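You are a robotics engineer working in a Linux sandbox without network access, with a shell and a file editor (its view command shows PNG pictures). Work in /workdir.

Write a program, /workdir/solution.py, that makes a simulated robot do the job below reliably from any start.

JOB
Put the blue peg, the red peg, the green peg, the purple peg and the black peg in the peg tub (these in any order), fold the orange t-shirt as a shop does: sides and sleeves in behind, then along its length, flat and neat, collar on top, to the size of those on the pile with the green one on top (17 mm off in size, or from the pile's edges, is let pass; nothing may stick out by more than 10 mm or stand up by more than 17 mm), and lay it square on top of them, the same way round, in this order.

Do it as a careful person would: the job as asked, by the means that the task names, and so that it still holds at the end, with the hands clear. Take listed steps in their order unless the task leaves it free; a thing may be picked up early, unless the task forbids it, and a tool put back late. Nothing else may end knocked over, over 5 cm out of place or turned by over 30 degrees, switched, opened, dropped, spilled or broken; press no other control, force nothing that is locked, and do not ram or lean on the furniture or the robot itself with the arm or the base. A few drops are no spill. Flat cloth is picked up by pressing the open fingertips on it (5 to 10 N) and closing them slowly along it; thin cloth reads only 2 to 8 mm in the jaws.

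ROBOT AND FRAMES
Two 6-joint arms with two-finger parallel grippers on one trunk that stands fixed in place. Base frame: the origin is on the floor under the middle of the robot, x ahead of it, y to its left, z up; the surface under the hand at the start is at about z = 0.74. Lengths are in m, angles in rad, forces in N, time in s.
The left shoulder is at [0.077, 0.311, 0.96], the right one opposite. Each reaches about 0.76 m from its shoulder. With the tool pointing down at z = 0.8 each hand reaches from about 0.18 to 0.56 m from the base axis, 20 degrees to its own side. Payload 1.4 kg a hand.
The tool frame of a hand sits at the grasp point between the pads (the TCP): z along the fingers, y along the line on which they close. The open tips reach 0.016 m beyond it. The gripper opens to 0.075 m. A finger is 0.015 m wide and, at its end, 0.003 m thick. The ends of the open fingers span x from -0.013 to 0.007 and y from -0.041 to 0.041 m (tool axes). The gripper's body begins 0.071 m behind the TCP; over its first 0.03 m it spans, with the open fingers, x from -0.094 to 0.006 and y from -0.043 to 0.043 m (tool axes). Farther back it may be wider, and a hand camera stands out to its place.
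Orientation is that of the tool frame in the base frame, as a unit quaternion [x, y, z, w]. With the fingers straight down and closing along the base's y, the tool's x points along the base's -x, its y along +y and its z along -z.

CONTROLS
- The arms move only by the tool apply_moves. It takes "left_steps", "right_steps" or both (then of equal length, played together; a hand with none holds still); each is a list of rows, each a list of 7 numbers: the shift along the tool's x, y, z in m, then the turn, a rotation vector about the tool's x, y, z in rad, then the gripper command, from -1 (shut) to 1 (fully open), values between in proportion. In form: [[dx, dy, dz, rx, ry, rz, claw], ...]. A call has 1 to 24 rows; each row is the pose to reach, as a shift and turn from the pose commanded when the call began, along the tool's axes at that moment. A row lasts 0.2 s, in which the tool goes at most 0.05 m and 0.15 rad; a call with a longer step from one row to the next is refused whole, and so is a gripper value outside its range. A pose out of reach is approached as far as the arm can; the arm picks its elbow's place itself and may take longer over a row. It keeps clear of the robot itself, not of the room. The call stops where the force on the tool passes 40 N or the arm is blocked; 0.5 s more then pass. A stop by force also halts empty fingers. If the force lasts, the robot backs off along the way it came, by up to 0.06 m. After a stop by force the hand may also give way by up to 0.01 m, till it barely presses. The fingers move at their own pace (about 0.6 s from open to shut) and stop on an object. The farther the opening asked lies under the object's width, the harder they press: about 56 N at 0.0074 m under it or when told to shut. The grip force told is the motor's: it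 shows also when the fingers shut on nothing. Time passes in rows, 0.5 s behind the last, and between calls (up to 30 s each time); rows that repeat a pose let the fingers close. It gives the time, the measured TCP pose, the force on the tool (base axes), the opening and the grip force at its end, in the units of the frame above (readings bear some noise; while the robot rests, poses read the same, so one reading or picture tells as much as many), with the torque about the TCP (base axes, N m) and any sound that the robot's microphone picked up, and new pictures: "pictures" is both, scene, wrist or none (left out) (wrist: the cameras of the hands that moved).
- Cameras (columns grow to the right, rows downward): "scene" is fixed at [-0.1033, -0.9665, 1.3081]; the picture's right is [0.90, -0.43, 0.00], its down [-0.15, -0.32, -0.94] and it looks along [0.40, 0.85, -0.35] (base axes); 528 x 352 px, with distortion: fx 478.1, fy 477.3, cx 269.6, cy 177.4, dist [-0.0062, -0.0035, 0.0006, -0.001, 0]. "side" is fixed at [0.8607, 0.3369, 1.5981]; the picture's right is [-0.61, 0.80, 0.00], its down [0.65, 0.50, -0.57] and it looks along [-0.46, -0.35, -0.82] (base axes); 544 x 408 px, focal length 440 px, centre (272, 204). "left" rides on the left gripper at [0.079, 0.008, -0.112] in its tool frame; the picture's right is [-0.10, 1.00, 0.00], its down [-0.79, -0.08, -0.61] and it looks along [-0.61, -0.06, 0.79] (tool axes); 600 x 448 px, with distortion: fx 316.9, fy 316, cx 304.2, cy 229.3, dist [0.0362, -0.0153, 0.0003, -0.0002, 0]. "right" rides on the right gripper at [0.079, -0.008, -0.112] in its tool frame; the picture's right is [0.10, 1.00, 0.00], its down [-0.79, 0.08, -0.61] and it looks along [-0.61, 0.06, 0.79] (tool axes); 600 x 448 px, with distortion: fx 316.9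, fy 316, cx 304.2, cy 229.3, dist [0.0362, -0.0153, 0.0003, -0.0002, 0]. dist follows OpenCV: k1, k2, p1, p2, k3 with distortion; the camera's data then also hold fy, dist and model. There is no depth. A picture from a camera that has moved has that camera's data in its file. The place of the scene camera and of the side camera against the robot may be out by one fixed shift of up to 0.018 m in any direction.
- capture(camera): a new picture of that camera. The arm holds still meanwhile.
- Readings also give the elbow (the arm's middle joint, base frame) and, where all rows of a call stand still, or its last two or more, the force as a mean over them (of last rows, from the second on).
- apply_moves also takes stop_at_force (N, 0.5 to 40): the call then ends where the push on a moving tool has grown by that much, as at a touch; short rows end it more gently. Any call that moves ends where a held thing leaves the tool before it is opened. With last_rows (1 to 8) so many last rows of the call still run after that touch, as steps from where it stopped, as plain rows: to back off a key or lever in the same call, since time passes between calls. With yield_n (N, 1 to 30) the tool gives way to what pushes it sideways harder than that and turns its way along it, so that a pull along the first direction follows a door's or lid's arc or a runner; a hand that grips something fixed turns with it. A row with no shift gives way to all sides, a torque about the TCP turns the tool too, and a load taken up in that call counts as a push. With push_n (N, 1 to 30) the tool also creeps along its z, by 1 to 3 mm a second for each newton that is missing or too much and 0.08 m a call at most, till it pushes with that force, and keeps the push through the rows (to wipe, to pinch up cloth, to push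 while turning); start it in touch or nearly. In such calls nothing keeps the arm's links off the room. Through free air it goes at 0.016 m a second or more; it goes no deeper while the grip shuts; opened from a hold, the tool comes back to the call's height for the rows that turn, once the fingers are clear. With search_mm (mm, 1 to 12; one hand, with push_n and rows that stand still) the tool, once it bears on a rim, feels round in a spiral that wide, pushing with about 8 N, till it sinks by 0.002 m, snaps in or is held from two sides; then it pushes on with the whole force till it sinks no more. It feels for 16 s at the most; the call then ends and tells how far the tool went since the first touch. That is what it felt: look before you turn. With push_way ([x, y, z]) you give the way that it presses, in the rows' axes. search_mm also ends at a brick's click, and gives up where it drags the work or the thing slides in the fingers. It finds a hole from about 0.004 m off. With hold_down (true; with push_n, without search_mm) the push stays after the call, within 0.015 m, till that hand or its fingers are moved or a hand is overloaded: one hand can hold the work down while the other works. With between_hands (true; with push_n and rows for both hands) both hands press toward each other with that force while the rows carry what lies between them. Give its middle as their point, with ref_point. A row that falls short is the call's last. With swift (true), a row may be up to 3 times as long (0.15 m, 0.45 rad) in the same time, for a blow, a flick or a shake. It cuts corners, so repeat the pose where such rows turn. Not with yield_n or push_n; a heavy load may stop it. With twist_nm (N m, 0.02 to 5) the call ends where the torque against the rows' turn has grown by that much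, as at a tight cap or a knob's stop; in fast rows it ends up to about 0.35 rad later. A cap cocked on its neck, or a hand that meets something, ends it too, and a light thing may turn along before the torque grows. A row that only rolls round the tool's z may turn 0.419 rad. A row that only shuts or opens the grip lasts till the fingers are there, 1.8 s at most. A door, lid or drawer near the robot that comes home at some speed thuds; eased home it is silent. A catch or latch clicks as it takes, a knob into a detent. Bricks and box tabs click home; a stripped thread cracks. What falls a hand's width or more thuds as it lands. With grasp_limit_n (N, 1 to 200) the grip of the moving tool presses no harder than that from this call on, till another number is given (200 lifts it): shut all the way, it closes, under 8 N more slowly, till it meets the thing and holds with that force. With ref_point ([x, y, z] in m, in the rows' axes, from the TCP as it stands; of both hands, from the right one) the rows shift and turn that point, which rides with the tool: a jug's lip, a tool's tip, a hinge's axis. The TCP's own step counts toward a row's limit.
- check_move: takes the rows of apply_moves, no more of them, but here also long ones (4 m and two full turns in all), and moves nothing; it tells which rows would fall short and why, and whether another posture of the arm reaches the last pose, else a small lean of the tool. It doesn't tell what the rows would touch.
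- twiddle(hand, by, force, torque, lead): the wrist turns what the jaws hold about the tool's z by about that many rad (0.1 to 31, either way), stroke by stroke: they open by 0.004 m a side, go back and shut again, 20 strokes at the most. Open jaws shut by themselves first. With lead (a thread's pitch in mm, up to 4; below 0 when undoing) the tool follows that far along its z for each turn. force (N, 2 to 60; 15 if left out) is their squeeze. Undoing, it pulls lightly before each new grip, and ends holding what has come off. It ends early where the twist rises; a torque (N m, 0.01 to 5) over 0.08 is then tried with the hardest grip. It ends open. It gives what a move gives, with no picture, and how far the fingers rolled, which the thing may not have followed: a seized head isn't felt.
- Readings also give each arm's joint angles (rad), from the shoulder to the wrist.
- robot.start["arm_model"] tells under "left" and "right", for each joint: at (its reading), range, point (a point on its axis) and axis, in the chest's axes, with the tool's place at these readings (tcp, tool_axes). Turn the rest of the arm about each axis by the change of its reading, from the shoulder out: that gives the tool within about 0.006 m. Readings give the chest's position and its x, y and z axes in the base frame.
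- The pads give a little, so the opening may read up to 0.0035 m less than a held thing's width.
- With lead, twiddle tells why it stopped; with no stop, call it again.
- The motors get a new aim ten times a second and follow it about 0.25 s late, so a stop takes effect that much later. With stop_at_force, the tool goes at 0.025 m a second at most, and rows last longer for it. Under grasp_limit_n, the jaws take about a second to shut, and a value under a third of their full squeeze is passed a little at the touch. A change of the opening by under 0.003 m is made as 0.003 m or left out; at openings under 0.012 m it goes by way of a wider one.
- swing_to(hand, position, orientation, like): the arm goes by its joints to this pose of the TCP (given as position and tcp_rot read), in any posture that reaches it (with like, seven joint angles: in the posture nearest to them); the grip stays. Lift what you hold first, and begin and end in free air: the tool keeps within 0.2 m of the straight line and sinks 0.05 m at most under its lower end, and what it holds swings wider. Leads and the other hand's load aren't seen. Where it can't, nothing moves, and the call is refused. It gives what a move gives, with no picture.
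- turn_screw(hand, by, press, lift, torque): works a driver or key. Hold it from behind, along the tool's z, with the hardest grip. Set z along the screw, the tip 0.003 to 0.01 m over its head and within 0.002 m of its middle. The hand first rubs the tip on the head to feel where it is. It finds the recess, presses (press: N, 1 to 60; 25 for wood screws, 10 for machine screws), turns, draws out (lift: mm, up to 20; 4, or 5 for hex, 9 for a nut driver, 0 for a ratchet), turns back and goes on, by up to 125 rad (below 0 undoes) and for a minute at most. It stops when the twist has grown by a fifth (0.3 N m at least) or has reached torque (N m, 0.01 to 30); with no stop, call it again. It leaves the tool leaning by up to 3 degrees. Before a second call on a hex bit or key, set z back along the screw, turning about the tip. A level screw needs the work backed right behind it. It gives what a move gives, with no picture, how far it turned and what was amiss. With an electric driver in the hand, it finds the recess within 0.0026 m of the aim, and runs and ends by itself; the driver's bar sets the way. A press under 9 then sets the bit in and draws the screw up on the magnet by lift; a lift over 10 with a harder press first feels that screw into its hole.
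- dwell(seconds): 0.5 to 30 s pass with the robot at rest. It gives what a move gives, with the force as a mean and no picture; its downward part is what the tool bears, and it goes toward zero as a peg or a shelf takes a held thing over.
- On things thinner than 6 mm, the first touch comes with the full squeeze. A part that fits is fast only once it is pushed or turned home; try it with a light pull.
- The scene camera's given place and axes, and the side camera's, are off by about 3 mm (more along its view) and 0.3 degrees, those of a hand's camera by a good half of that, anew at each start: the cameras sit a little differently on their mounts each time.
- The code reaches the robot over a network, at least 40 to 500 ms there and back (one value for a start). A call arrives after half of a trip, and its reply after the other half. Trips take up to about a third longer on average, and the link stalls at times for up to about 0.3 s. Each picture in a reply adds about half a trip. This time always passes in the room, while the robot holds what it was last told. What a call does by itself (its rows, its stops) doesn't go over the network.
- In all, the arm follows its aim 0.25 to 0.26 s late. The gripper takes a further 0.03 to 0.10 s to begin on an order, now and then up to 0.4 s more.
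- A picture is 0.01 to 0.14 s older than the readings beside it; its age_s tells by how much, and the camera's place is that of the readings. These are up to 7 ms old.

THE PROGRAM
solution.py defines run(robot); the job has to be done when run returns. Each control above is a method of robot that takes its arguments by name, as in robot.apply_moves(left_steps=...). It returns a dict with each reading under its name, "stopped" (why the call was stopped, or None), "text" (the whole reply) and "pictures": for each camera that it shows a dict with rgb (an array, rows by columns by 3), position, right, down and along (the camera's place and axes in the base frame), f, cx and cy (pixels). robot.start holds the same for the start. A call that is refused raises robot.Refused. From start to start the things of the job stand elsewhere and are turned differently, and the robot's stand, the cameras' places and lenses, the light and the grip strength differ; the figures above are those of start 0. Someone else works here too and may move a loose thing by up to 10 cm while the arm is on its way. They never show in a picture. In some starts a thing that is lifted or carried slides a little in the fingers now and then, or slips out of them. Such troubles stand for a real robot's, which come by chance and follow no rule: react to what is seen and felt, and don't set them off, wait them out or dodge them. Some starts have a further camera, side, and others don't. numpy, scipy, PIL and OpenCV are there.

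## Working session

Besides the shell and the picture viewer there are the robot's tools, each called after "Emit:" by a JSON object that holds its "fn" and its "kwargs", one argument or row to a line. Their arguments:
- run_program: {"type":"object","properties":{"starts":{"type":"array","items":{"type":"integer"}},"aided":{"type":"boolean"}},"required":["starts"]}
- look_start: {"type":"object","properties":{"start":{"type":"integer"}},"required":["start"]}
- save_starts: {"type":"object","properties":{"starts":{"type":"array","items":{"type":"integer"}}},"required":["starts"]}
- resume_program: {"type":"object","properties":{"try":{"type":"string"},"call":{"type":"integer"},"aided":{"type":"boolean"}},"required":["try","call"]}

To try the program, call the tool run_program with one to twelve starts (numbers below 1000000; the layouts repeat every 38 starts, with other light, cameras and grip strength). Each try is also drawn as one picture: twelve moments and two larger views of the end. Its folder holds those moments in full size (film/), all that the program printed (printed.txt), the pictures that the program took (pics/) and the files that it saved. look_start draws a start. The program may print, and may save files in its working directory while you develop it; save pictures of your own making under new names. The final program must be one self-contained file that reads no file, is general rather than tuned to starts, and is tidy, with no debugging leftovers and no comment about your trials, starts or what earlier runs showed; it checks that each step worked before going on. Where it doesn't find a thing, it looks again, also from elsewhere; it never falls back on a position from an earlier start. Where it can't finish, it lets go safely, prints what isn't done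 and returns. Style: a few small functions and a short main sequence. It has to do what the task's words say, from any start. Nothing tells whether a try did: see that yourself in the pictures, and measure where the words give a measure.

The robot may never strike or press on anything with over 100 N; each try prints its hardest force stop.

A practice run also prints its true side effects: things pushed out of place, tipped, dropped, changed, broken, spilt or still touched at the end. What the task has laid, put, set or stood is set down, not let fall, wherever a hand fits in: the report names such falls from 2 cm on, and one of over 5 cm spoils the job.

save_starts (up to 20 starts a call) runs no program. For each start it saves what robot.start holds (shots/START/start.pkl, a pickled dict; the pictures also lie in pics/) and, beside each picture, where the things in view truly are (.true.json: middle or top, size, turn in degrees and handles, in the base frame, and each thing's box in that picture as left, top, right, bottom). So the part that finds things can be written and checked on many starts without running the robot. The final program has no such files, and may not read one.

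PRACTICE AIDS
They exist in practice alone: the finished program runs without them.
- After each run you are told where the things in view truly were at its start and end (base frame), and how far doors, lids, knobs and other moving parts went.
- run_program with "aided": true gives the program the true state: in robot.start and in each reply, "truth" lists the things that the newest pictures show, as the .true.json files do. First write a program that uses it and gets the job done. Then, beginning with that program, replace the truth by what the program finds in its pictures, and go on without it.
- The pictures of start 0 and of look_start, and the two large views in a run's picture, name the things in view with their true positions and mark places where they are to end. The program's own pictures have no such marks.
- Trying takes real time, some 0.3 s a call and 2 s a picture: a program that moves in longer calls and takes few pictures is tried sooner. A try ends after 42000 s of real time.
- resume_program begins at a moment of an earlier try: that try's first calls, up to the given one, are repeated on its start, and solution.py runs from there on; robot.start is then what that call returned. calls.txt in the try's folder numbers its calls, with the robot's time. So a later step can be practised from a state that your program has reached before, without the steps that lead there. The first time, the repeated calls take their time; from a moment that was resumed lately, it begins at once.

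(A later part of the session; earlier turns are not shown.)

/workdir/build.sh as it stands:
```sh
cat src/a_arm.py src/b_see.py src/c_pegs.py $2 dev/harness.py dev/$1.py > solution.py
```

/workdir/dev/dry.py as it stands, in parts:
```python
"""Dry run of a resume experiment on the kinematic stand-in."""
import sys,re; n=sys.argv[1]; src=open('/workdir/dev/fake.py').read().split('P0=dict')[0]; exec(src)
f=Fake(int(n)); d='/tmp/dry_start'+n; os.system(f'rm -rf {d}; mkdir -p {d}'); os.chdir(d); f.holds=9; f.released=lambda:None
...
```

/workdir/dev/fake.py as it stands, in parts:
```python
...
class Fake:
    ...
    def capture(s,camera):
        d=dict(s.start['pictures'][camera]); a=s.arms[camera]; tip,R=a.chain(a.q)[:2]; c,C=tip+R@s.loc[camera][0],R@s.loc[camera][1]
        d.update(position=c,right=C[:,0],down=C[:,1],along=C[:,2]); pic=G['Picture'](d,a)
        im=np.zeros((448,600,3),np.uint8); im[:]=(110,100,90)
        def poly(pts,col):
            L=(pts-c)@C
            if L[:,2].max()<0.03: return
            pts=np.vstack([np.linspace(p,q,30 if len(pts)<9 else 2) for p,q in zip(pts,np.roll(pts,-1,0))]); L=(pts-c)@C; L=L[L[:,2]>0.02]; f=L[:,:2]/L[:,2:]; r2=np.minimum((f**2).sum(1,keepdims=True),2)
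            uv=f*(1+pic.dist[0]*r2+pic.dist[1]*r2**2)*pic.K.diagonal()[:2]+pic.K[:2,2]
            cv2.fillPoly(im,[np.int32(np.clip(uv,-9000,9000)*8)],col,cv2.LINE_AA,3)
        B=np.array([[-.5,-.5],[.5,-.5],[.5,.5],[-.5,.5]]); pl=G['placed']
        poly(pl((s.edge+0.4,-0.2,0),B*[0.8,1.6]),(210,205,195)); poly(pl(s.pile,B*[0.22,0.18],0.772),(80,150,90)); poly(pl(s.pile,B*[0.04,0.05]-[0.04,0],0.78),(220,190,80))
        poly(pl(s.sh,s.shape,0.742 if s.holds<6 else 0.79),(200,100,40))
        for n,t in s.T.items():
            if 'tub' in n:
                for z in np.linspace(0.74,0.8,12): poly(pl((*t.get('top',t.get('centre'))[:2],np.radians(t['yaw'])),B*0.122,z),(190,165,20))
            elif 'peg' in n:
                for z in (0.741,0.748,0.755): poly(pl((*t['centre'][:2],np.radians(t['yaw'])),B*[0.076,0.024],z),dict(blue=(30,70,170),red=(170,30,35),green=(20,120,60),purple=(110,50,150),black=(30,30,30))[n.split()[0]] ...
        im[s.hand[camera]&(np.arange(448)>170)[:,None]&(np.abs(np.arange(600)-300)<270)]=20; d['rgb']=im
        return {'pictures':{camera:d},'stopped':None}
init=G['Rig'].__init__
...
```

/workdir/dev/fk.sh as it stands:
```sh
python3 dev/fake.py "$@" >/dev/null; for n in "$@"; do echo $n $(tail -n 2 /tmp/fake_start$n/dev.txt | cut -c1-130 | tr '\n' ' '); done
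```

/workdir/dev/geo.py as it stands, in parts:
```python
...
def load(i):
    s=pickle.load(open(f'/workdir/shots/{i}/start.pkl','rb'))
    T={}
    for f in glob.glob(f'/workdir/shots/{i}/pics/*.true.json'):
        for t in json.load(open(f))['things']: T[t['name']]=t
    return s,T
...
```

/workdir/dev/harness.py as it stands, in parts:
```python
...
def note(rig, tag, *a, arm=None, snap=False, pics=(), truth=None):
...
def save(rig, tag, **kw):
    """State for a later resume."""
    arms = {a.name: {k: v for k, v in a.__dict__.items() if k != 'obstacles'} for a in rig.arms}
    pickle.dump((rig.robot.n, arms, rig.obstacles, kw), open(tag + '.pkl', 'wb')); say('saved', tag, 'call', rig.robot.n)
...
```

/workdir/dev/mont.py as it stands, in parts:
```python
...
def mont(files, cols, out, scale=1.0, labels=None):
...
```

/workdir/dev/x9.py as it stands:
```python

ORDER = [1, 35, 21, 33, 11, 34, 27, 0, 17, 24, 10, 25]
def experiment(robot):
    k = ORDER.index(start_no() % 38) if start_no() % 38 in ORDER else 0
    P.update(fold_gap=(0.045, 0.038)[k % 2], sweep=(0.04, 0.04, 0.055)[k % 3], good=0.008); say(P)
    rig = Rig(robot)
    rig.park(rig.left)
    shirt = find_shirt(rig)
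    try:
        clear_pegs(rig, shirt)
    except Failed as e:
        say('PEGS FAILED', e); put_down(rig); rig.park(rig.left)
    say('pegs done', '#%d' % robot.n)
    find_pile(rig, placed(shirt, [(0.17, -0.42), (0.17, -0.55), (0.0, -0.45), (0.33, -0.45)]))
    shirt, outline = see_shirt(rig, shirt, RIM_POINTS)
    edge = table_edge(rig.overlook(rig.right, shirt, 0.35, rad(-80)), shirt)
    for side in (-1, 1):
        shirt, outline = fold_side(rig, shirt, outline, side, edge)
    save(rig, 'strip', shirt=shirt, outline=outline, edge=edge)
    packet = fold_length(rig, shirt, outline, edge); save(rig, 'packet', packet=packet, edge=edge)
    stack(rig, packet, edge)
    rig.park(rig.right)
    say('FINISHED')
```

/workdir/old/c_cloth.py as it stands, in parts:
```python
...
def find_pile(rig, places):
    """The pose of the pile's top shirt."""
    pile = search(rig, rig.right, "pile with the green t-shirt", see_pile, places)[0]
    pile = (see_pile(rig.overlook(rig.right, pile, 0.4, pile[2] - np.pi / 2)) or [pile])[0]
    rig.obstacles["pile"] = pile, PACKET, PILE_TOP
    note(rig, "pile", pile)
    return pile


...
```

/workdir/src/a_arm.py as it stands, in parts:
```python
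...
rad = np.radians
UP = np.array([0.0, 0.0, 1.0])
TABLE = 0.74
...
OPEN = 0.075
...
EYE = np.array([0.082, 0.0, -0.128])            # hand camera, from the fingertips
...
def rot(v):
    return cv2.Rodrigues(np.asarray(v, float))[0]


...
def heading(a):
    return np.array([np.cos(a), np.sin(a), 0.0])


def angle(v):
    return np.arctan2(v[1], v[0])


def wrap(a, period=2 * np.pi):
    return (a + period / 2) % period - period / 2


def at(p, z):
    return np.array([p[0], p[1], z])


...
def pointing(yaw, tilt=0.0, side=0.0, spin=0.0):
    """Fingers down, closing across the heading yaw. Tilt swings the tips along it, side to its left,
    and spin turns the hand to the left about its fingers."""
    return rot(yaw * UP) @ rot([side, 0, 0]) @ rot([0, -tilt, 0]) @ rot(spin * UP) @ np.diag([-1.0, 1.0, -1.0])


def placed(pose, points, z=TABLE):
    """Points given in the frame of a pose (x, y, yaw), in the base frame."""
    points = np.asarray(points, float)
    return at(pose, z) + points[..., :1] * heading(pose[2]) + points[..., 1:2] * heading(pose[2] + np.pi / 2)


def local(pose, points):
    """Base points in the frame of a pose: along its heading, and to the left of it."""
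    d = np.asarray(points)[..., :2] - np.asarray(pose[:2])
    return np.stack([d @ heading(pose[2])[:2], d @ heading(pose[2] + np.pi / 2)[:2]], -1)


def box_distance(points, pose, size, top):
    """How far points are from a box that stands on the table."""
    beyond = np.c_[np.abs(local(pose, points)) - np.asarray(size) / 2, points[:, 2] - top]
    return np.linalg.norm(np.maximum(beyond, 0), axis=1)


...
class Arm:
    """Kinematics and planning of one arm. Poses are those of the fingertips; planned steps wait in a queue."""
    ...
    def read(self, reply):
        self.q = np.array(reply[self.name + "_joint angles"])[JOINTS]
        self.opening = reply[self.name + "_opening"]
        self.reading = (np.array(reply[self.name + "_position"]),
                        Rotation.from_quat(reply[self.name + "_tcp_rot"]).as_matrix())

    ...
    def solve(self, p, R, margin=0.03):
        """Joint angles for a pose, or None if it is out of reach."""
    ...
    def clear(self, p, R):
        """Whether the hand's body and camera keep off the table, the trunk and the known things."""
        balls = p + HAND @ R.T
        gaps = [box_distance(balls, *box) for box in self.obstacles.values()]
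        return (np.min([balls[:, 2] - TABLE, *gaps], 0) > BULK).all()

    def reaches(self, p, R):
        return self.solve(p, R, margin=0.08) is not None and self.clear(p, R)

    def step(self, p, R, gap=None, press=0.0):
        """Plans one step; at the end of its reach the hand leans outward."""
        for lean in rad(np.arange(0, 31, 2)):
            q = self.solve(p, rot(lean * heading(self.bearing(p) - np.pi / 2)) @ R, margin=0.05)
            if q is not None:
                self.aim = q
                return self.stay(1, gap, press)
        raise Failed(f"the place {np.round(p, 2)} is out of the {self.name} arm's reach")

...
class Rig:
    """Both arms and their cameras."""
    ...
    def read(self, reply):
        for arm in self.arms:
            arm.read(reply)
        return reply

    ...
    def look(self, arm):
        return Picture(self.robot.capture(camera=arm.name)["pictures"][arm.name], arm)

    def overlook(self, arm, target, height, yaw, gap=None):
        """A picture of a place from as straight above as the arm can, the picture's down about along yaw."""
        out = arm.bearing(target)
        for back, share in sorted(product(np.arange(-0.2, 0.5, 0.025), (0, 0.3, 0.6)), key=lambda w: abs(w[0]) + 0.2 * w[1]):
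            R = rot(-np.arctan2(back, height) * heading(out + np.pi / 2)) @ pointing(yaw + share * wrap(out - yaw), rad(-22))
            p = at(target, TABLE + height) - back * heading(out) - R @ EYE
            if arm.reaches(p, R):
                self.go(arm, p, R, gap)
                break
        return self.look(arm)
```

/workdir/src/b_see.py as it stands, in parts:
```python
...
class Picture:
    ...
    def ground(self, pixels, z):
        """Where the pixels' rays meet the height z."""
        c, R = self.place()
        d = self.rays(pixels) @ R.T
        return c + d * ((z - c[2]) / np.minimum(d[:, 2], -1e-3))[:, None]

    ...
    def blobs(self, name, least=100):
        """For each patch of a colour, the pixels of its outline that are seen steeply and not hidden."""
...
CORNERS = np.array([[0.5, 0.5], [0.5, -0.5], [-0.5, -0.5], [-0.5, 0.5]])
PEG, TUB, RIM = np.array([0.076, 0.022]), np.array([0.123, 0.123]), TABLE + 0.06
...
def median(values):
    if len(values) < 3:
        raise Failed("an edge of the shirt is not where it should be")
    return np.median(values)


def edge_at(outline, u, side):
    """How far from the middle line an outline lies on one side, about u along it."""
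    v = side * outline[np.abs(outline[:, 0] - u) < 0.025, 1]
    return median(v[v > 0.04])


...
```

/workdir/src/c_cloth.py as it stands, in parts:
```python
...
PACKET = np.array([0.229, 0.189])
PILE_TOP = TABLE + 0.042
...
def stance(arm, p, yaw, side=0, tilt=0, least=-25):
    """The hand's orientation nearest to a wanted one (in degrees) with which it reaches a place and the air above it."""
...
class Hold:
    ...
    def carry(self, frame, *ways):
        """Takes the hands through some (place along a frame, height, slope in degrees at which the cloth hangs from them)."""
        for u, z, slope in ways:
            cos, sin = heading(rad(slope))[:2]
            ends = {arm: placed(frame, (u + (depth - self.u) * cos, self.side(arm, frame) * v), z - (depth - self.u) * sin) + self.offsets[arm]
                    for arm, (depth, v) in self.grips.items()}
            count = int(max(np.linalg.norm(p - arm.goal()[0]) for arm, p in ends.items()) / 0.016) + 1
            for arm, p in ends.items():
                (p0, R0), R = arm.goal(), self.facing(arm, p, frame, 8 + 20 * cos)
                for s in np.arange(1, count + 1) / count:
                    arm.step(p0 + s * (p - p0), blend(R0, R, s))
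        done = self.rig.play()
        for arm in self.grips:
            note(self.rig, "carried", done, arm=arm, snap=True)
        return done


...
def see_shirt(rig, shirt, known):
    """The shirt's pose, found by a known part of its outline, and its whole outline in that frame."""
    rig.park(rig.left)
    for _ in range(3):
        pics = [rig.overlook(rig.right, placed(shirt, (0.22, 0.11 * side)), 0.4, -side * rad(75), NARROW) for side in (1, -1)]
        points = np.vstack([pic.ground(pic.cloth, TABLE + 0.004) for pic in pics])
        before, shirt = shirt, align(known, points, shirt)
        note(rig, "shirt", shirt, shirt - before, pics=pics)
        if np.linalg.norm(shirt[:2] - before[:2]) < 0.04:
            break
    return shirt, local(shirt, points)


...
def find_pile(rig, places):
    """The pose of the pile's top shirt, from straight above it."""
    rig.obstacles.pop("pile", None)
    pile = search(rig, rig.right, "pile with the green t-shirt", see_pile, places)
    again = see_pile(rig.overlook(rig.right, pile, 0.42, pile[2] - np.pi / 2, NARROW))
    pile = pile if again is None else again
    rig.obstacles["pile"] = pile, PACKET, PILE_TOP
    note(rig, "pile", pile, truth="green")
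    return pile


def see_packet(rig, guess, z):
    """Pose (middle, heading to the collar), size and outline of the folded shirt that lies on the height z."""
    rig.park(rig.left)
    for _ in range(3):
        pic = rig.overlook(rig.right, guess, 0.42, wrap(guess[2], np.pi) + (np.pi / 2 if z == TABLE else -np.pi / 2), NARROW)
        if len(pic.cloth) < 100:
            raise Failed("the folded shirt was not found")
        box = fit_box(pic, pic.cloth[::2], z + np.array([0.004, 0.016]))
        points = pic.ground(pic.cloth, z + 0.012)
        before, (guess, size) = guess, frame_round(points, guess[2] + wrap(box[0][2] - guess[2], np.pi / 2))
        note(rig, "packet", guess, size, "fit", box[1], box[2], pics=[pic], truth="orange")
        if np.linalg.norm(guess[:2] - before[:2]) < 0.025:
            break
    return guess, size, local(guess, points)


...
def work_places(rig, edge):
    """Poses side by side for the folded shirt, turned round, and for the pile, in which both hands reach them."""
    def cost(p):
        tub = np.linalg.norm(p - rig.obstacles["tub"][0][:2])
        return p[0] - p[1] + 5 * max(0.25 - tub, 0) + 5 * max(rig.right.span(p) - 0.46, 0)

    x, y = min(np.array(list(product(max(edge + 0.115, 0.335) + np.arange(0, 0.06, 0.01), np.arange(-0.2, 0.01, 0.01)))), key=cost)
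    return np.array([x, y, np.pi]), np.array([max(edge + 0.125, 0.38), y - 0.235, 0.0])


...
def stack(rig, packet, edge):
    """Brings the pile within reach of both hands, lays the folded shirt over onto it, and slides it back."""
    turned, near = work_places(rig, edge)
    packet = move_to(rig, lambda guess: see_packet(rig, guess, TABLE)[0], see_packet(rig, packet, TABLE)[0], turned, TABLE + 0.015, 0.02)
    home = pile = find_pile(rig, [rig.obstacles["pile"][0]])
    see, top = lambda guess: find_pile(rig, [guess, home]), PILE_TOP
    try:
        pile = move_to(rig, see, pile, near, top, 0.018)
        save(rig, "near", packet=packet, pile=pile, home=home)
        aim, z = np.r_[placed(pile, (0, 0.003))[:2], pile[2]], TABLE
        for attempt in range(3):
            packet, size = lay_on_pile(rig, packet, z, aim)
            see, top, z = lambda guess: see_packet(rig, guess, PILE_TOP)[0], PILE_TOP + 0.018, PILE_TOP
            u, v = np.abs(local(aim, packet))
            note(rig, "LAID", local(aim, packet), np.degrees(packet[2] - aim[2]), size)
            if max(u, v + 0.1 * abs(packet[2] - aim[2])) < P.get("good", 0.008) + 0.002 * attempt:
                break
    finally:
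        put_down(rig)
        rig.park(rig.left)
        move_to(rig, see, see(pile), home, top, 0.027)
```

```bash
cd /workdir && for n in 1 4 0 35 3 9 6; do echo == $n; grep -vE "touch|shut|carried|laid|corner|saved|lag|^ |grip" /tmp/fake_start$n/dev.txt | tail -n 9 | cut -c1-150; done
```

```text
== 1
[343.6|  17] #176 base [0.0094 0.0039] -0.0281
[354.4|  17] #183 packet [ 0.395  -0.1727  0.02  ] [0.2222 0.1841] fit [0.2098 0.1812] 0.0002
[380.4|  18] #193 packet [ 0.3204 -0.0028  3.2282] [0.2226 0.1842] fit [0.209  0.1789] 0.0003
[390.2|  18] #198 pile [ 0.4173 -0.5829  0.0991]
[420.6|  18] #210 pile [ 0.3844 -0.2393 -0.0262]
[427.6|  18] #213 packet [ 0.3201 -0.0029  3.2294] [0.2227 0.1846] fit [0.2087 0.1789] 0.0002
[475.8|  19] (spy)
Failed: the pile with the green t-shirt was not found

== 4
[322.4|  49] #168 base [0.0089 0.0012] -0.0031
[333.2|  49] #175 packet [ 0.4256 -0.1778 -0.    ] [0.2223 0.1839] fit [0.2099 0.1811] 0.0002
[359.4|  49] #185 packet [ 0.3625 -0.0016  3.2318] [0.2224 0.1843] fit [0.209  0.1799] 0.0002
[368.6|  49] #190 pile [ 0.4629 -0.6598  0.0993]
[401.2|  50] #202 pile [ 0.3871 -0.2356 -0.0009]
[408.4|  50] #205 packet [ 0.3621 -0.0015  3.2343] [0.2225 0.1844] fit [0.2089 0.1795] 0.0003
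[457.2|  50] (spy)
Failed: the pile with the green t-shirt was not found

== 0
[465.0|   9] #239 RETRY an edge of the shirt is not where it should be
[466.0|   9] #241 packet [ 0.4398 -0.2458  0.0087] [0.2243 0.1858] fit [0.2124 0.1828] 0.0002
[466.0|   9] #241 RETRY an edge of the shirt is not where it should be
[467.0|   9] #243 packet [ 0.4398 -0.2458  0.0087] [0.2243 0.1858] fit [0.2124 0.1828] 0.0002
[468.0|   9] #245 packet [ 0.4393 -0.2458  0.0087] [0.2252 0.1858] fit [0.2124 0.1828] 0.0002
[490.6|   9] #254 packet [ 0.5184 -0.7021  0.0844] [0.2251 0.1866] fit [0.209  0.1785] 0.0003
[490.6|   9] 1144, in take
Failed: an edge of the shirt is not where it should be

== 35
[511.8| 159] #256 RETRY an edge of the shirt is not where it should be
[512.8| 159] #258 packet [ 0.4395 -0.2449 -0.0049] [0.2245 0.1858] fit [0.2124 0.1829] 0.0002
[512.8| 159] #258 RETRY an edge of the shirt is not where it should be
[513.8| 159] #260 packet [ 0.4395 -0.2449 -0.0049] [0.2245 0.1858] fit [0.2124 0.1829] 0.0002
[514.8| 159] #262 packet [ 0.439  -0.245  -0.0054] [0.2253 0.1858] fit [0.2125 0.1829] 0.0002
[536.6| 159] #271 packet [ 0.5092 -0.6222  0.0954] [0.2253 0.1862] fit [0.2094 0.18  ] 0.0003
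[536.6| 159] 1144, in take
Failed: an edge of the shirt is not where it should be

== 3
[449.4|  40] #223 packet [ 0.3915 -0.0003  3.2323] [0.2225 0.1845] fit [0.2086 0.1802] 0.0002
[490.0|  40] #248 packet [ 0.4303 -0.2343 -0.0362] [0.2254 0.1861] fit [0.2126 0.1832] 0.0002
[490.0|  40] #248 LAID [ 0.0133 -0.0031] 0.0245 [0.2254 0.1861]
[491.0|  40] #250 packet [ 0.4306 -0.2343 -0.0386] [0.2247 0.1859] fit [0.2125 0.1831] 0.0002
[531.4|  41] #276 packet [ 0.4156 -0.2338 -0.0374] [0.2244 0.1862] fit [0.2123 0.1831] 0.0002
[560.0|  41] #287 packet [ 0.4962 -0.5604  0.0703] [0.225  0.1862] fit [0.2101 0.182 ] 0.0002
[560.0|  41] ~~~~~~^^^^^^^^^^^^^^^^^^^^^^^^^^^^^^^^^^^^^^^^^^^^^^^^^^^^^
Failed: the place [ 0.3  -0.3   0.81] is out of the right arm's reach

== 9
[ 24.6|  88] #14 found right [ 0.3847 -0.3295 -0.0209] err 0.14 offs [ 0.0366  0.0649  0.4207 -0.364   0.0657  0.049 ] [-0.      0.0002 -0.0001] [ 0. 
[ 46.6|  88] #26 found left [ 0.3842 -0.328  -0.0185] err 0.134 offs [0.0036 0.0938 0.0212 0.0714 0.0854 0.1048] [-0.0004 -0.0002  0.0002] [ 0.     -0
[ 83.4|  89] PEGS FAILED the peg tub was not found
[ 86.4|  89] pegs done #48
[ 91.6|  89] #52 pile [ 0.5654 -0.759   0.0992]
[103.0|  89] #57 shirt [ 0.3847 -0.3295 -0.0209] [0. 0. 0.]
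[111.4|  89]           ~~~~~~~~~^^^^^^^^^^^^^^^^^^^^^^^^^^^^^^^^^
KeyError: 'tub'

== 6
[385.0|  67] #204 pile [ 0.3774 -0.7083  0.1002]
[417.0|  68] #217 pile [ 0.3803 -0.2964 -0.0092]
[417.0|  68] #218 RETRY the folded shirt was not found
[417.0|  68] #219 RETRY the folded shirt was not found
[433.8|  68] #226 pile [ 0.3803 -0.2964 -0.0092]
[456.2|  68] #237 pile [ 0.3856 -0.7102  0.0933]
[456.2|  68] .py", line 1266, in experiment
Failed: the folded shirt was not found
```

```bash
cd /workdir && grep -A12 "saved near" /tmp/fake_start1/dev.txt | cut -c1-150; grep -B3 -A6 "saved near" /tmp/fake_start6/dev.txt | cut -c1-150;  grep "packet" /tmp/fake_start6/dev.txt | cut -c1-150; python3 - <<'E'
import sys,glob; sys.path.insert(0,'dev'); from mont import mont
F=sorted(glob.glob('/tmp/fake_start35/s*packet.jpg'))[-4:-2]+sorted(glob.glob('/tmp/fake_start6/s*packet.jpg'))[-2:]
mont(F,4,'dev/a.png',0.6)
E
```

```text
[420.6|  18] saved near call 210
[427.6|  18] #213 packet [ 0.3201 -0.0029  3.2294] [0.2227 0.1846] fit [0.2087 0.1789] 0.0002
[430.4|  18] #215 grip right [-0.1111  0.07  ] offset [0.0065 0.0005 0.    ]
[434.8|  18] #217 grip left [-0.1112 -0.07  ] offset [0.0056 0.0101 0.    ]
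[438.0|  18] #219 touch err [ -7.7  -7.4 -11.8] tilt 24 Fz -0.5 open 0.045 grip 0.0
[438.0|  18] #220 touch err [ -8.8   7.4 -10.8] tilt 24 Fz 0.2 open 0.045 grip 0.1
[440.4|  18] #222 shut err [-6.7 -6.7 -9.9] tilt 24 Fz -0.5 open 0.004 grip 0.0
[440.4|  18] #223 shut err [-7.7  6.9 -9.1] tilt 24 Fz 0.2 open 0.004 grip 0.1
[444.8|  18] #225 carried True err [ 0.   0.  -0.2] tilt 25 Fz -0.5 open 0.004 grip 0.0
[444.8|  18] #226 carried True err [ 0.1 -0.1 -0.1] tilt 31 Fz 0.2 open 0.004 grip 0.1
[450.2|  18] #228 carried True err [ 0.  -0.  -0.2] tilt 28 Fz -0.5 open 0.004 grip 0.0
[450.2|  18] #229 carried True err [ 0.  -0.1 -0. ] tilt 51 Fz 0.2 open 0.004 grip 0.1
[454.2|  19] #231 carried True err [ 0.1 -0.  -0.3] tilt 37 Fz -0.5 open 0.004 grip 0.0
[399.6|  67] #209 lag err [-3.  -1.5 -8.2] tilt 1 Fz -0.4 open 0.075 grip 0.1
[400.8|  67] #210 dragged [0.0001 0.     0.0084] err [-3.1 -1.5 -8.3] tilt 1 Fz -0.4 open 0.075 grip 0.1
[417.0|  68] #217 pile [ 0.3803 -0.2964 -0.0092]
[417.0|  68] saved near call 217
[417.0|  68] #218 RETRY the folded shirt was not found
[417.0|  68] #219 RETRY the folded shirt was not found
[433.8|  68] #226 pile [ 0.3803 -0.2964 -0.0092]
[439.8|  68] #229 touch err [-3.4 -1.6 -9.1] tilt 1 Fz -0.4 open 0.075 grip 0.1
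[448.6|  68] #231 lag err [ -6.4   8.7 -19.1] tilt 8 Fz -0.4 open 0.075 grip 0.1
[450.0|  68] #232 dragged [-0.0002  0.0002  0.0198] err [ -6.2   8.6 -19.8] tilt 8 Fz -0.4 open 0.075 grip 0.1
[345.4|  66] saved packet call 187
[352.2|  67] #190 packet [ 0.396 -0.212 -0.016] [0.2223 0.1839] fit [0.2105 0.1811] 0.0002
[375.8|  67] #199 packet [ 0.3282 -0.0616  3.229 ] [0.2125 0.1753] fit [0.198  0.1705] 0.0001
    stack(rig, packet, edge)
    packet, size = lay_on_pile(rig, packet, z, aim)
    packet, half, hold = retry(take)
    pose, size, outline = see_packet(rig, packet, z)
  File "solution.py", line 1107, in see_packet
```

View /workdir/dev/a.png

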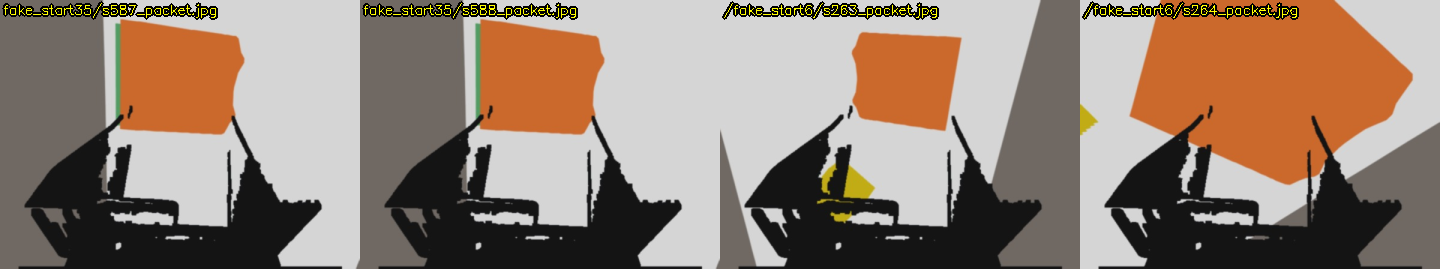

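```bash
cd /workdir && cat > /tmp/t.py <<'E'
import pickle
exec(open('src/a_arm.py').read()+open('src/b_see.py').read()+open('src/c_pegs.py').read()+open('src/c_cloth.py').read())
st=pickle.load(open('shots/3/start.pkl','rb')); ob={"trunk": ((0, 0, 0), (0.33, 0.95), 0.85), "shoulders": ((0, 0, 0), (0.24, 0.9), 1.05)}
a=Arm(st,'right',ob)
for x in (0.28,0.30,0.32,0.34):
  for y in (-0.27,-0.31,-0.36):
    o=[]
    for lean in (28,18,8,-2):
        s=''
        for turn in (0,-12,-25):
            R=pointing(rad(90+turn),rad(25),rad(-lean)); p=np.array([x,y,0.805])
            s+=('s' if a.solve(p,R,0.08) is None else 'c' if not a.clear(p,R) else 'u' if not a.reaches(p+0.02*UP-0.02*R[:,2],R) else '.')
        o.append(s)
    print(x,y,o)
R=pointing(rad(90),rad(25),rad(-28)); print(np.degrees(a.solve(np.array([0.3,-0.31,0.805]),R,-1)),np.degrees(a.limits).T)
E
python3 /tmp/t.py; grep -B2 -A8 Traceback /tmp/fake_start3/dev.txt | tail -5; tail -n 14 /tmp/fake_start3/dev.txt | cut -c1-150;  tail -n 32 /tmp/fake_start1/dev.txt | cut -c1-150 | head -12
```

```text
0.28 -0.27 ['sss', '.ss', '...', '...']
0.28 -0.31 ['sss', '..s', '...', '...']
0.28 -0.36 ['sss', 's..', 's..', 's..']
0.3 -0.27 ['sss', '...', '...', '...']
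0.3 -0.31 ['sss', '...', '...', '...']
0.3 -0.36 ['s.s', 's..', 's..', 's..']
0.32 -0.27 ['sss', '...', '...', '...']
0.32 -0.31 ['.ss', '...', '...', '...']
0.32 -0.36 ['s.s', 's..', 's..', 'u..']
0.34 -0.27 ['..s', '...', '...', '...']
0.34 -0.31 ['..s', '...', '...', '...']
0.34 -0.36 ['s..', 's..', 's..', '...']
[ -17.88230776  -12.44521433  162.2781856    11.19127648   57.80163775
 -108.68677069] [[-148.0001551   -88.0000148    17.18873385  -88.0000148     2.00019566
  -118.00008495]
 [ 173.00002258  118.00008495  166.15776059   88.0000148   178.00022526
   118.00008495]]
[549.6|  41] #282 lag err [ -6.    7.1 -18.9] tilt 3 Fz 0.2 open 0.075 grip 0.1
[551.0|  41] #283 dragged [-0.0002  0.      0.0195] err [ -5.8   7.1 -19.4] tilt 3 Fz 0.2 open 0.075 grip 0.1
[560.0|  41] #287 packet [ 0.4962 -0.5604  0.0703] [0.225  0.1862] fit [0.2101 0.182 ] 0.0002
[560.0|  41] ~~~~~~^^^^^^^^^^^^^^^^^^^^^^^^^^^^^^^^^^^^^^^^^^^^^^^^^^^^^
  File "solution.py", line 827, in let_go
    arm.line(p + 0.004 * onward, gap=gap).line(p + 0.008 * onward).line(p + sweep * onward + 0.006 * UP, pace=0.01)
    ~~~~~~~~~~~~~~~~~~~~~~~~~~~~~~~~~~~~~~~~~~~~~~~~~~~~~~~~~~~~~~~~~~~^^^^^^^^^^^^^^^^^^^^^^^^^^^^^^^^^^^^^^^^^^^^
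  File "solution.py", line 197, in line
    self.step(p0 + s * (p - p0), R0 @ rot(s * turn), gap, press)
    ~~~~~~~~~^^^^^^^^^^^^^^^^^^^^^^^^^^^^^^^^^^^^^^^^^^^^^^^^^^^
  File "solution.py", line 184, in step
    raise Failed(f"the place {np.round(p, 2)} is out of the {self.name} arm's reach")
Failed: the place [ 0.3  -0.3   0.81] is out of the right arm's reach

[427.6|  18] #213 packet [ 0.3201 -0.0029  3.2294] [0.2227 0.1846] fit [0.2087 0.1789] 0.0002
[430.4|  18] #215 grip right [-0.1111  0.07  ] offset [0.0065 0.0005 0.    ]
[434.8|  18] #217 grip left [-0.1112 -0.07  ] offset [0.0056 0.0101 0.    ]
[438.0|  18] #219 touch err [ -7.7  -7.4 -11.8] tilt 24 Fz -0.5 open 0.045 grip 0.0
[438.0|  18] #220 touch err [ -8.8   7.4 -10.8] tilt 24 Fz 0.2 open 0.045 grip 0.1
[440.4|  18] #222 shut err [-6.7 -6.7 -9.9] tilt 24 Fz -0.5 open 0.004 grip 0.0
[440.4|  18] #223 shut err [-7.7  6.9 -9.1] tilt 24 Fz 0.2 open 0.004 grip 0.1
[444.8|  18] #225 carried True err [ 0.   0.  -0.2] tilt 25 Fz -0.5 open 0.004 grip 0.0
[444.8|  18] #226 carried True err [ 0.1 -0.1 -0.1] tilt 31 Fz 0.2 open 0.004 grip 0.1
[450.2|  18] #228 carried True err [ 0.  -0.  -0.2] tilt 28 Fz -0.5 open 0.004 grip 0.0
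[450.2|  18] #229 carried True err [ 0.  -0.1 -0. ] tilt 51 Fz 0.2 open 0.004 grip 0.1
[454.2|  19] #231 carried True err [ 0.1 -0.  -0.3] tilt 37 Fz -0.5 open 0.004 grip 0.0
```

```bash
cd /workdir && python3 - <<'E'
def rep(a,b):
    global s
    assert s.count(a)>=1,a
    s=s.replace(a,b)
s=open('src/a_arm.py').read()
rep('''"""Plans one step; at the end of its reach the hand leans outward."""
        for lean in rad(np.arange(0, 31, 2)):''','''"""Plans one step; at either end of its reach the hand leans as it needs."""
        for lean in rad(sorted(range(30, -31, -2), key=abs)):''')
rep('''        for back, share in sorted(product(np.arange(-0.2, 0.5, 0.025), (0, 0.3, 0.6)), key=lambda w: abs(w[0]) + 0.2 * w[1]):
            R = rot(-np.arctan2(back, height) * heading(out + np.pi / 2)) @ pointing(yaw + share * wrap(out - yaw), rad(-22))
            p = at(target, TABLE + height) - back''','''        ways = product(np.arange(-0.2, 0.5, 0.025), (0, 0.3, 0.6), height * np.array([1, 0.94, 0.88, 0.8]))
        for back, share, high in sorted(ways, key=lambda w: abs(w[0]) + 0.2 * w[1] - 2.5 * w[2]):
            R = rot(-np.arctan2(back, high) * heading(out + np.pi / 2)) @ pointing(yaw + share * wrap(out - yaw), rad(-22))
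            p = at(target, TABLE + high) - back''')
open('src/a_arm.py','w').write(s)
s=open('src/c_cloth.py').read()
rep("8 + 20 * cos","5 + 17 * cos"); rep("max(edge + 0.125, 0.38)","max(edge + 0.125, 0.39)")
open('src/c_cloth.py','w').write(s)
s=open('dev/fake.py').read()
rep("im[s.hand[camera]&","if s.r[camera+'_opening']<0.03: cv2.fillPoly(im,[np.int32([[270,205],[330,205],[440,380],[460,447],[140,447],[160,380]])],(20,20,20))\n        else: im[s.hand[camera]&")
rep("=20; d['rgb']=im","=20\n        d['rgb']=im")
open('dev/fake.py','w').write(s)
s=open('dev/x9.py').read()
open('dev/x9.py','w').write(s)
E
cat > /tmp/t.py <<'E'
import pickle
exec(open('src/a_arm.py').read()+open('src/b_see.py').read()+open('src/c_pegs.py').read()+open('src/c_cloth.py').read())
st=pickle.load(open('shots/3/start.pkl','rb')); rig=Rig(type('R',(),{'start':st})()); arm=rig.right
def go(arm,p,R,gap): 
    c=p+R@EYE; print('   cam',(c-at(T,TABLE)).round(3),'yaw',np.degrees(angle(-R[:,0])).round(),end=' |')
rig.go=go; rig.look=lambda a:None
for T,yaw in (((0.33,-0.06),90),((0.40,0),90),((0.44,-0.17),90),((0.39,-0.24),-90),((0.42,-0.24),-90),((0.39,-0.32),-90),((0.52,-0.6),-90),((0.56,-0.78),-90),((0.38,-0.78),-90),((0.47,-0.1),-75),((0.47,-0.32),75),((0.58,-0.2),-75),((0.58,-0.45),75)):
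    print(T,yaw,end='')
    for h in (0.42,0.4): rig.overlook(arm,T,h,rad(yaw))
    print()
E
python3 /tmp/t.py
```

```text
(0.33, -0.06) 90   cam [-0.112 -0.1    0.395] yaw 86.0 |   cam [-0.112 -0.1    0.4  ] yaw 86.0 |
(0.4, 0) 90   cam [-0.169 -0.149  0.42 ] yaw 86.0 |   cam [-0.15  -0.132  0.4  ] yaw 86.0 |
(0.44, -0.17) 90   cam [-0.142 -0.049  0.42 ] yaw 84.0 |   cam [-0.095 -0.032  0.4  ] yaw 85.0 |
(0.39, -0.24) -90   cam [-0.025 -0.004  0.42 ] yaw -89.0 |   cam [0.  0.  0.4] yaw -90.0 |
(0.42, -0.24) -90   cam [-0.049 -0.008  0.42 ] yaw -87.0 |   cam [-0.025 -0.004  0.4  ] yaw -89.0 |
(0.39, -0.32) -90   cam [-0.075  0.005  0.42 ] yaw -86.0 |   cam [-0.05   0.003  0.4  ] yaw -87.0 |
(0.52, -0.6) -90   cam [-0.209  0.137  0.42 ] yaw -84.0 |   cam [-0.188  0.123  0.4  ] yaw -84.0 |
(0.56, -0.78) -90   cam [-0.271  0.26   0.42 ] yaw -86.0 |   cam [-0.253  0.242  0.4  ] yaw -86.0 |
(0.38, -0.78) -90   cam [-0.18  0.27  0.42] yaw -88.0 |   cam [-0.153  0.229  0.4  ] yaw -88.0 |
(0.47, -0.1) -75   cam [-0.067 -0.033  0.42 ] yaw -71.0 |   cam [-0.045 -0.022  0.4  ] yaw -72.0 |
(0.47, -0.32) 75   cam [-0.125  0.006  0.42 ] yaw 69.0 |   cam [-0.1    0.005  0.4  ] yaw 70.0 |
(0.58, -0.2) -75   cam [-0.147 -0.028  0.42 ] yaw -68.0 |   cam [-0.123 -0.024  0.4  ] yaw -68.0 |
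(0.58, -0.45) 75   cam [-0.12   0.035  0.42 ] yaw 68.0 |   cam [-0.12   0.035  0.4  ] yaw 68.0 |
```

```bash
cd /workdir && python3 - <<'E'
def rep(a,b):
    global s
    assert s.count(a)>=1,a
    s=s.replace(a,b)
s=open('src/c_cloth.py').read()
rep("rig.overlook(rig.right, pile, 0.42,","rig.overlook(rig.right, pile, 0.4,")
rep("rig.overlook(rig.right, guess, 0.42,","rig.overlook(rig.right, guess, 0.355 + z - TABLE,")
rep("(0.22, 0.11 * side)), 0.4,","(0.22, 0.11 * side)), 0.39,")
rep('''        save(rig, "near", packet=packet, pile=pile, home=home)
''','''        note(rig, "probe", probe(rig, pile))
        save(rig, "near", packet=packet, pile=pile, home=home)
''')
open('src/c_cloth.py','w').write(s)
s=open('dev/x9.py').read()
s='''
def probe(rig, pile):
    out = []
    for arm in (rig.right, rig.left):
        p = placed(pile, (-0.09, arm.side * 0.07), PILE_TOP + 0.035)
        rig.go(arm, p, stance(arm, p, pile[2] - arm.side * np.pi / 2, arm.side * 15, 25, 25), OPEN)
        pic = rig.look(arm); blobs = pic.blobs('green', 1500)
        try:
            pts = local(pile, pic.ground(max(blobs, key=len), TABLE + 0.03))
            out.append([median(pts[(np.abs(arm.side * pts[:, 1] - 0.06) < 0.015) & (pts[:, 0] < -0.07), 0]), arm.side * edge_at(pts, -0.06, arm.side)])
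        except Exception as e:
            out.append([np.nan] * 2)
    return np.ravel(out)
'''+s
open('dev/x9.py','w').write(s)
E
rm -rf /tmp/fake_start*; sh build.sh x9 src/c_cloth.py && (sh dev/fk.sh $(seq 0 18) > /tmp/o1 & sh dev/fk.sh $(seq 19 37) > /tmp/o2; wait); cat /tmp/o1 /tmp/o2 | grep -v FINISHED | cut -c1-200; grep -h RETRY /tmp/fake_start*/dev.txt | cut -c14- | sed 's/#[0-9]* //' | sort | uniq -c; grep -h probe /tmp/fake_start1*/dev.txt
```

```text
9 KeyError: 'tub'
30 Failed: the pile with the green t-shirt was not found
33 Failed: the pile with the green t-shirt was not found
[436.4|  21] #215 probe [-0.1103 -0.0895 -0.1099  0.0897]
[422.4| 108] #210 probe [-0.1104 -0.0895 -0.1098  0.0899]
[453.0| 119] #220 probe [-0.1115 -0.0886 -0.1106  0.09  ]
[435.0| 131] #223 probe [-0.1101 -0.0894 -0.1095  0.09  ]
[420.8| 142] #215 probe [-0.1102 -0.0892 -0.1097  0.09  ]
[398.6| 153] #197 probe [-0.1101 -0.0894 -0.1097  0.0899]
[429.6| 165] #214 probe [-0.1098 -0.0894 -0.1093  0.09  ]
[421.4| 176] #214 probe [-0.1105 -0.0894 -0.11    0.0901]
[413.0| 187] #204 probe [-0.111  -0.0883 -0.1102  0.0902]
[435.8| 199] #221 probe [-0.1106 -0.0893 -0.1101  0.0899]
[416.6|  10] #205 probe [-0.1109 -0.0894 -0.1104  0.09  ]
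```

```bash
cd /workdir && for n in 30 33; do echo == $n; grep -E "packet|pile|SHORT|slide" /tmp/fake_start$n/dev.txt | cut -c1-150 | head -12;  tail -n 8 /tmp/fake_start$n/dev.txt | cut -c1-150; done; python3 -c "
import json,glob
for f in glob.glob('/workdir/shots/9/pics/*.true.json'): print(f,[t['name'] for t in json.load(open(f))['things']])"
```

```text
== 30
[166.2| 120] #88 pile [ 0.5222 -0.6839  0.0981]
[186.2| 121] #96 slide [-0.03 -0.03  0.  ] edge 0.2986 room 0.0238 0.029 far 0.0432 0.0035
[250.6| 122] #126 slide [0. 0. 0.] edge 0.2986 room 0.0518 0.0518 far 0.0088 0.0088
[291.0| 123] #145 slide [0.   0.15 0.  ] edge 0.2986 room 0.1835 0.0591 far 0.1069 0.0016
[341.2| 124] saved packet call 178
[347.8| 124] #181 packet [ 0.461  -0.1532 -0.0349] [0.221  0.1827] fit [0.2089 0.1798] 0.0001
[374.2| 124] #191 packet [ 0.4049 -0.0891  3.2314] [0.2211 0.1825] fit [0.2089 0.1796] 0.0002
[382.6| 124] #196 pile [ 0.5223 -0.6839  0.0976]
[415.8| 125] #209 pile [ 0.4243 -0.3252 -0.0013]
[436.2| 125] #217 packet [ 0.4053 -0.0889  3.2299] [0.2211 0.1824] fit [0.2089 0.1796] 0.0001
    stack(rig, packet, edge)
    move_to(rig, see, see(pile), home, top, 0.027)
    see, top = lambda guess: find_pile(rig, [guess, home]), PILE_TOP
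                             ~~~~~~~~~^^^^^^^^^^^^^^^^^^^^
  File "solution.py", line 1094, in find_pile
    pile = search(rig, rig.right, "pile with the green t-shirt", see_pile, places)
  File "solution.py", line 634, in search
    raise Failed(f"the {name} was not found")
Failed: the pile with the green t-shirt was not found

== 33
[172.4| 151] #93 pile [ 0.5099 -0.7556  0.0991]
[192.2| 151] #101 slide [0. 0. 0.] edge 0.2977 room 0.0762 0.0762 far 0.0191 0.0191
[233.6| 152] #120 slide [0. 0. 0.] edge 0.2977 room 0.0756 0.0756 far 0.0007 0.0007
[273.8| 152] #139 slide [0.   0.17 0.  ] edge 0.2977 room 0.2137 0.0439 far 0.1355 0.0124
[324.2| 153] saved packet call 172
[330.8| 154] #175 packet [ 0.4633 -0.1619 -0.0135] [0.221  0.1826] fit [0.2089 0.1798] 0.0001
[357.6| 154] #185 packet [ 0.4058 -0.1682  3.2314] [0.2211 0.1825] fit [0.2089 0.1796] 0.0002
[365.6| 154] #190 pile [ 0.5099 -0.7556  0.099 ]
[397.6| 154] #203 pile [ 0.4245 -0.4051 -0.0009]
[417.6| 155] #210 packet [ 0.4056 -0.168   3.2323] [0.2212 0.1826] fit [0.209  0.1796] 0.0001
    stack(rig, packet, edge)
    move_to(rig, see, see(pile), home, top, 0.027)
    see, top = lambda guess: find_pile(rig, [guess, home]), PILE_TOP
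                             ~~~~~~~~~^^^^^^^^^^^^^^^^^^^^
  File "solution.py", line 1094, in find_pile
    pile = search(rig, rig.right, "pile with the green t-shirt", see_pile, places)
  File "solution.py", line 634, in search
    raise Failed(f"the {name} was not found")
Failed: the pile with the green t-shirt was not found

/workdir/shots/9/pics/000_side.true.json ['blue peg', 'red peg', 'green peg', 'purple peg', 'black peg', 'orange t-shirt']
/workdir/shots/9/pics/000_scene.true.json ['blue peg', 'red peg', 'green peg', 'purple peg', 'black peg', 'orange t-shirt']
/workdir/shots/9/pics/000_right.true.json ['blue peg', 'red peg', 'green peg', 'purple peg', 'black peg', 'orange t-shirt']
/workdir/shots/9/pics/000_left.true.json ['blue peg', 'red peg', 'green peg', 'purple peg', 'black peg', 'orange t-shirt']
```

```bash
cd /workdir && for d in runs/013*; do echo $d $(grep -m1 pull $d/dev.txt | sed 's/.*edge/edge/' | cut -c1-12) $(grep -m1 refit $d/dev.txt | cut -c24-52); done; cat > /tmp/t.py <<'E'
import pickle,json,glob
exec(open('src/a_arm.py').read()+open('src/b_see.py').read()+open('src/c_pegs.py').read()+open('src/c_cloth.py').read())
for n in range(38):
    T={}
    for f in glob.glob(f'/workdir/shots/{n}/pics/*.true.json'):
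        for t in json.load(open(f))['things']: T[t['name']]=t
    if 'peg tub' not in T: continue
    t=T['peg tub']; tub=np.r_[t.get('top',t.get('centre'))[:2],rad(t['yaw'])]; hem=np.mean(np.array(T['orange t-shirt']['own_corners'])[:2,0]); edge=min(hem-0.015,0.29)
    B=np.vstack([np.linspace(a,b,8) for a,b in zip(CORNERS,np.roll(CORNERS,-1,0))])*PACKET
    x=max(edge+0.1,0.335); ys=np.arange(-0.25,0.001,0.005)
    yt=max(y for y in ys if all(box_distance(np.array([[x,w,0.74]]),tub,TUB,RIM)[0]>0.16 for w in ys if w<=y))
    yp=max(y for y in ys if all(box_distance(placed((x,w,0),B),tub,TUB,RIM).min()>0.025 for w in ys if w<=y))
    if min(yt,yp)<-0.02: print(n,tub.round(2),'edge %.3f x %.3f twist y %.3f pack y %.3f'%(edge,x,yt,yp),'span %.3f'%np.hypot(max(x,0.39)+0.11-0.06,0.3-(yp-0.215+0.07)),'%.3f'%np.hypot(max(x,0.39)+0.11-0.06,0.3-(yt-0.215+0.07)))
E
python3 /tmp/t.py
```

```text
runs/013_start0 edge 0.2393 [ 0.3277 -0.2736 -0.0061] [-
runs/013_start1 edge 0.2206 [ 0.2324 -0.1495 0.0159] [-
runs/013_start10 edge 0.2446 [ 0.2617 -0.2509 -0.0092] [
runs/013_start11 edge 0.2873 [ 0.3444 -0.3199 -0.0871] [
runs/013_start17 edge 0.2891 [ 0.3054 -0.3513 0.057 ] [
runs/013_start21 edge 0.1877 [ 0.2004 -0.1298 0.0278] [-
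runs/013_start24 edge 0.2922 [ 0.3744 -0.2451 0.0512] [-
runs/013_start25 edge 0.2843 [ 0.2985 -0.1877 0.0442] [-
runs/013_start27 edge 0.1678 [ 0.181 -0.1984 -0.0132] [-
runs/013_start33 edge 0.2392 [ 0.3244 -0.3271 -0.0234] [
runs/013_start34 edge 0.292 r [ 0.3482 -0.1122 -0.0944] [-
runs/013_start35 edge 0.2902 [ 0.3173 -0.1878 -0.038 ] [-
6 [ 0.54  0.09 -2.2 ] edge 0.182 x 0.335 twist y -0.035 pack y -0.050 span 0.662 0.651
13 [ 0.48  0.12 -1.03] edge 0.191 x 0.335 twist y -0.065 pack y -0.080 span 0.685 0.674
22 [ 0.52  0.13 -1.34] edge 0.173 x 0.335 twist y -0.025 pack y -0.045 span 0.659 0.644
26 [ 0.54  0.08 -2.06] edge 0.199 x 0.335 twist y -0.055 pack y -0.070 span 0.677 0.666
33 [ 0.55  0.04 -1.64] edge 0.290 x 0.390 twist y -0.145 pack y -0.140 span 0.732 0.736
```

```bash
cd /workdir; ls; cat build.sh; wc -l src/*.py dev/*.py | tail -50; ls runs | tail -20
```

```text
build.sh
dev
old
pics
runs
shots
solution.py
src
start0
cat src/a_arm.py src/b_see.py src/c_pegs.py $2 dev/harness.py dev/$1.py > solution.py
   335 dev/base.py
    25 dev/c1.py
    25 dev/c2.py
    31 dev/c3.py
    10 dev/c4.py
    17 dev/c5.py
    66 dev/cal.py
    13 dev/dry.py
    23 dev/e1.py
    21 dev/e2.py
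    83 dev/fake.py
    30 dev/geo.py
    66 dev/harness.py
    26 dev/kin.py
    30 dev/kin0.py
    10 dev/lay.py
    31 dev/ld.py
    60 dev/lib0.py
     8 dev/m.py
    19 dev/mont.py
     6 dev/plot.py
     9 dev/r1.py
    14 dev/r2.py
     7 dev/r3.py
    24 dev/r4.py
     7 dev/r5.py
    30 dev/r6.py
    17 dev/r7.py
    16 dev/r8.py
    29 dev/r9.py
    24 dev/replay.py
    15 dev/t1.py
    35 dev/t2.py
    14 dev/t3.py
    19 dev/t4.py
    14 dev/t5.py
    14 dev/t6.py
    17 dev/t7.py
     5 dev/t8.py
    40 dev/x1.py
    21 dev/x2.py
    22 dev/x3.py
    15 dev/x4.py
    19 dev/x5.py
    14 dev/x6.py
    65 dev/x7.py
    29 dev/x8.py
    36 dev/x9.py
    23 dev/x_common.py
  2710 total
008_start33
008_start35
009_start1
010_start1
011_start1
012_start17
013_start0
013_start1
013_start10
013_start11
013_start17
013_start21
013_start24
013_start25
013_start27
013_start33
013_start34
013_start35
014_start35
015_start340
```

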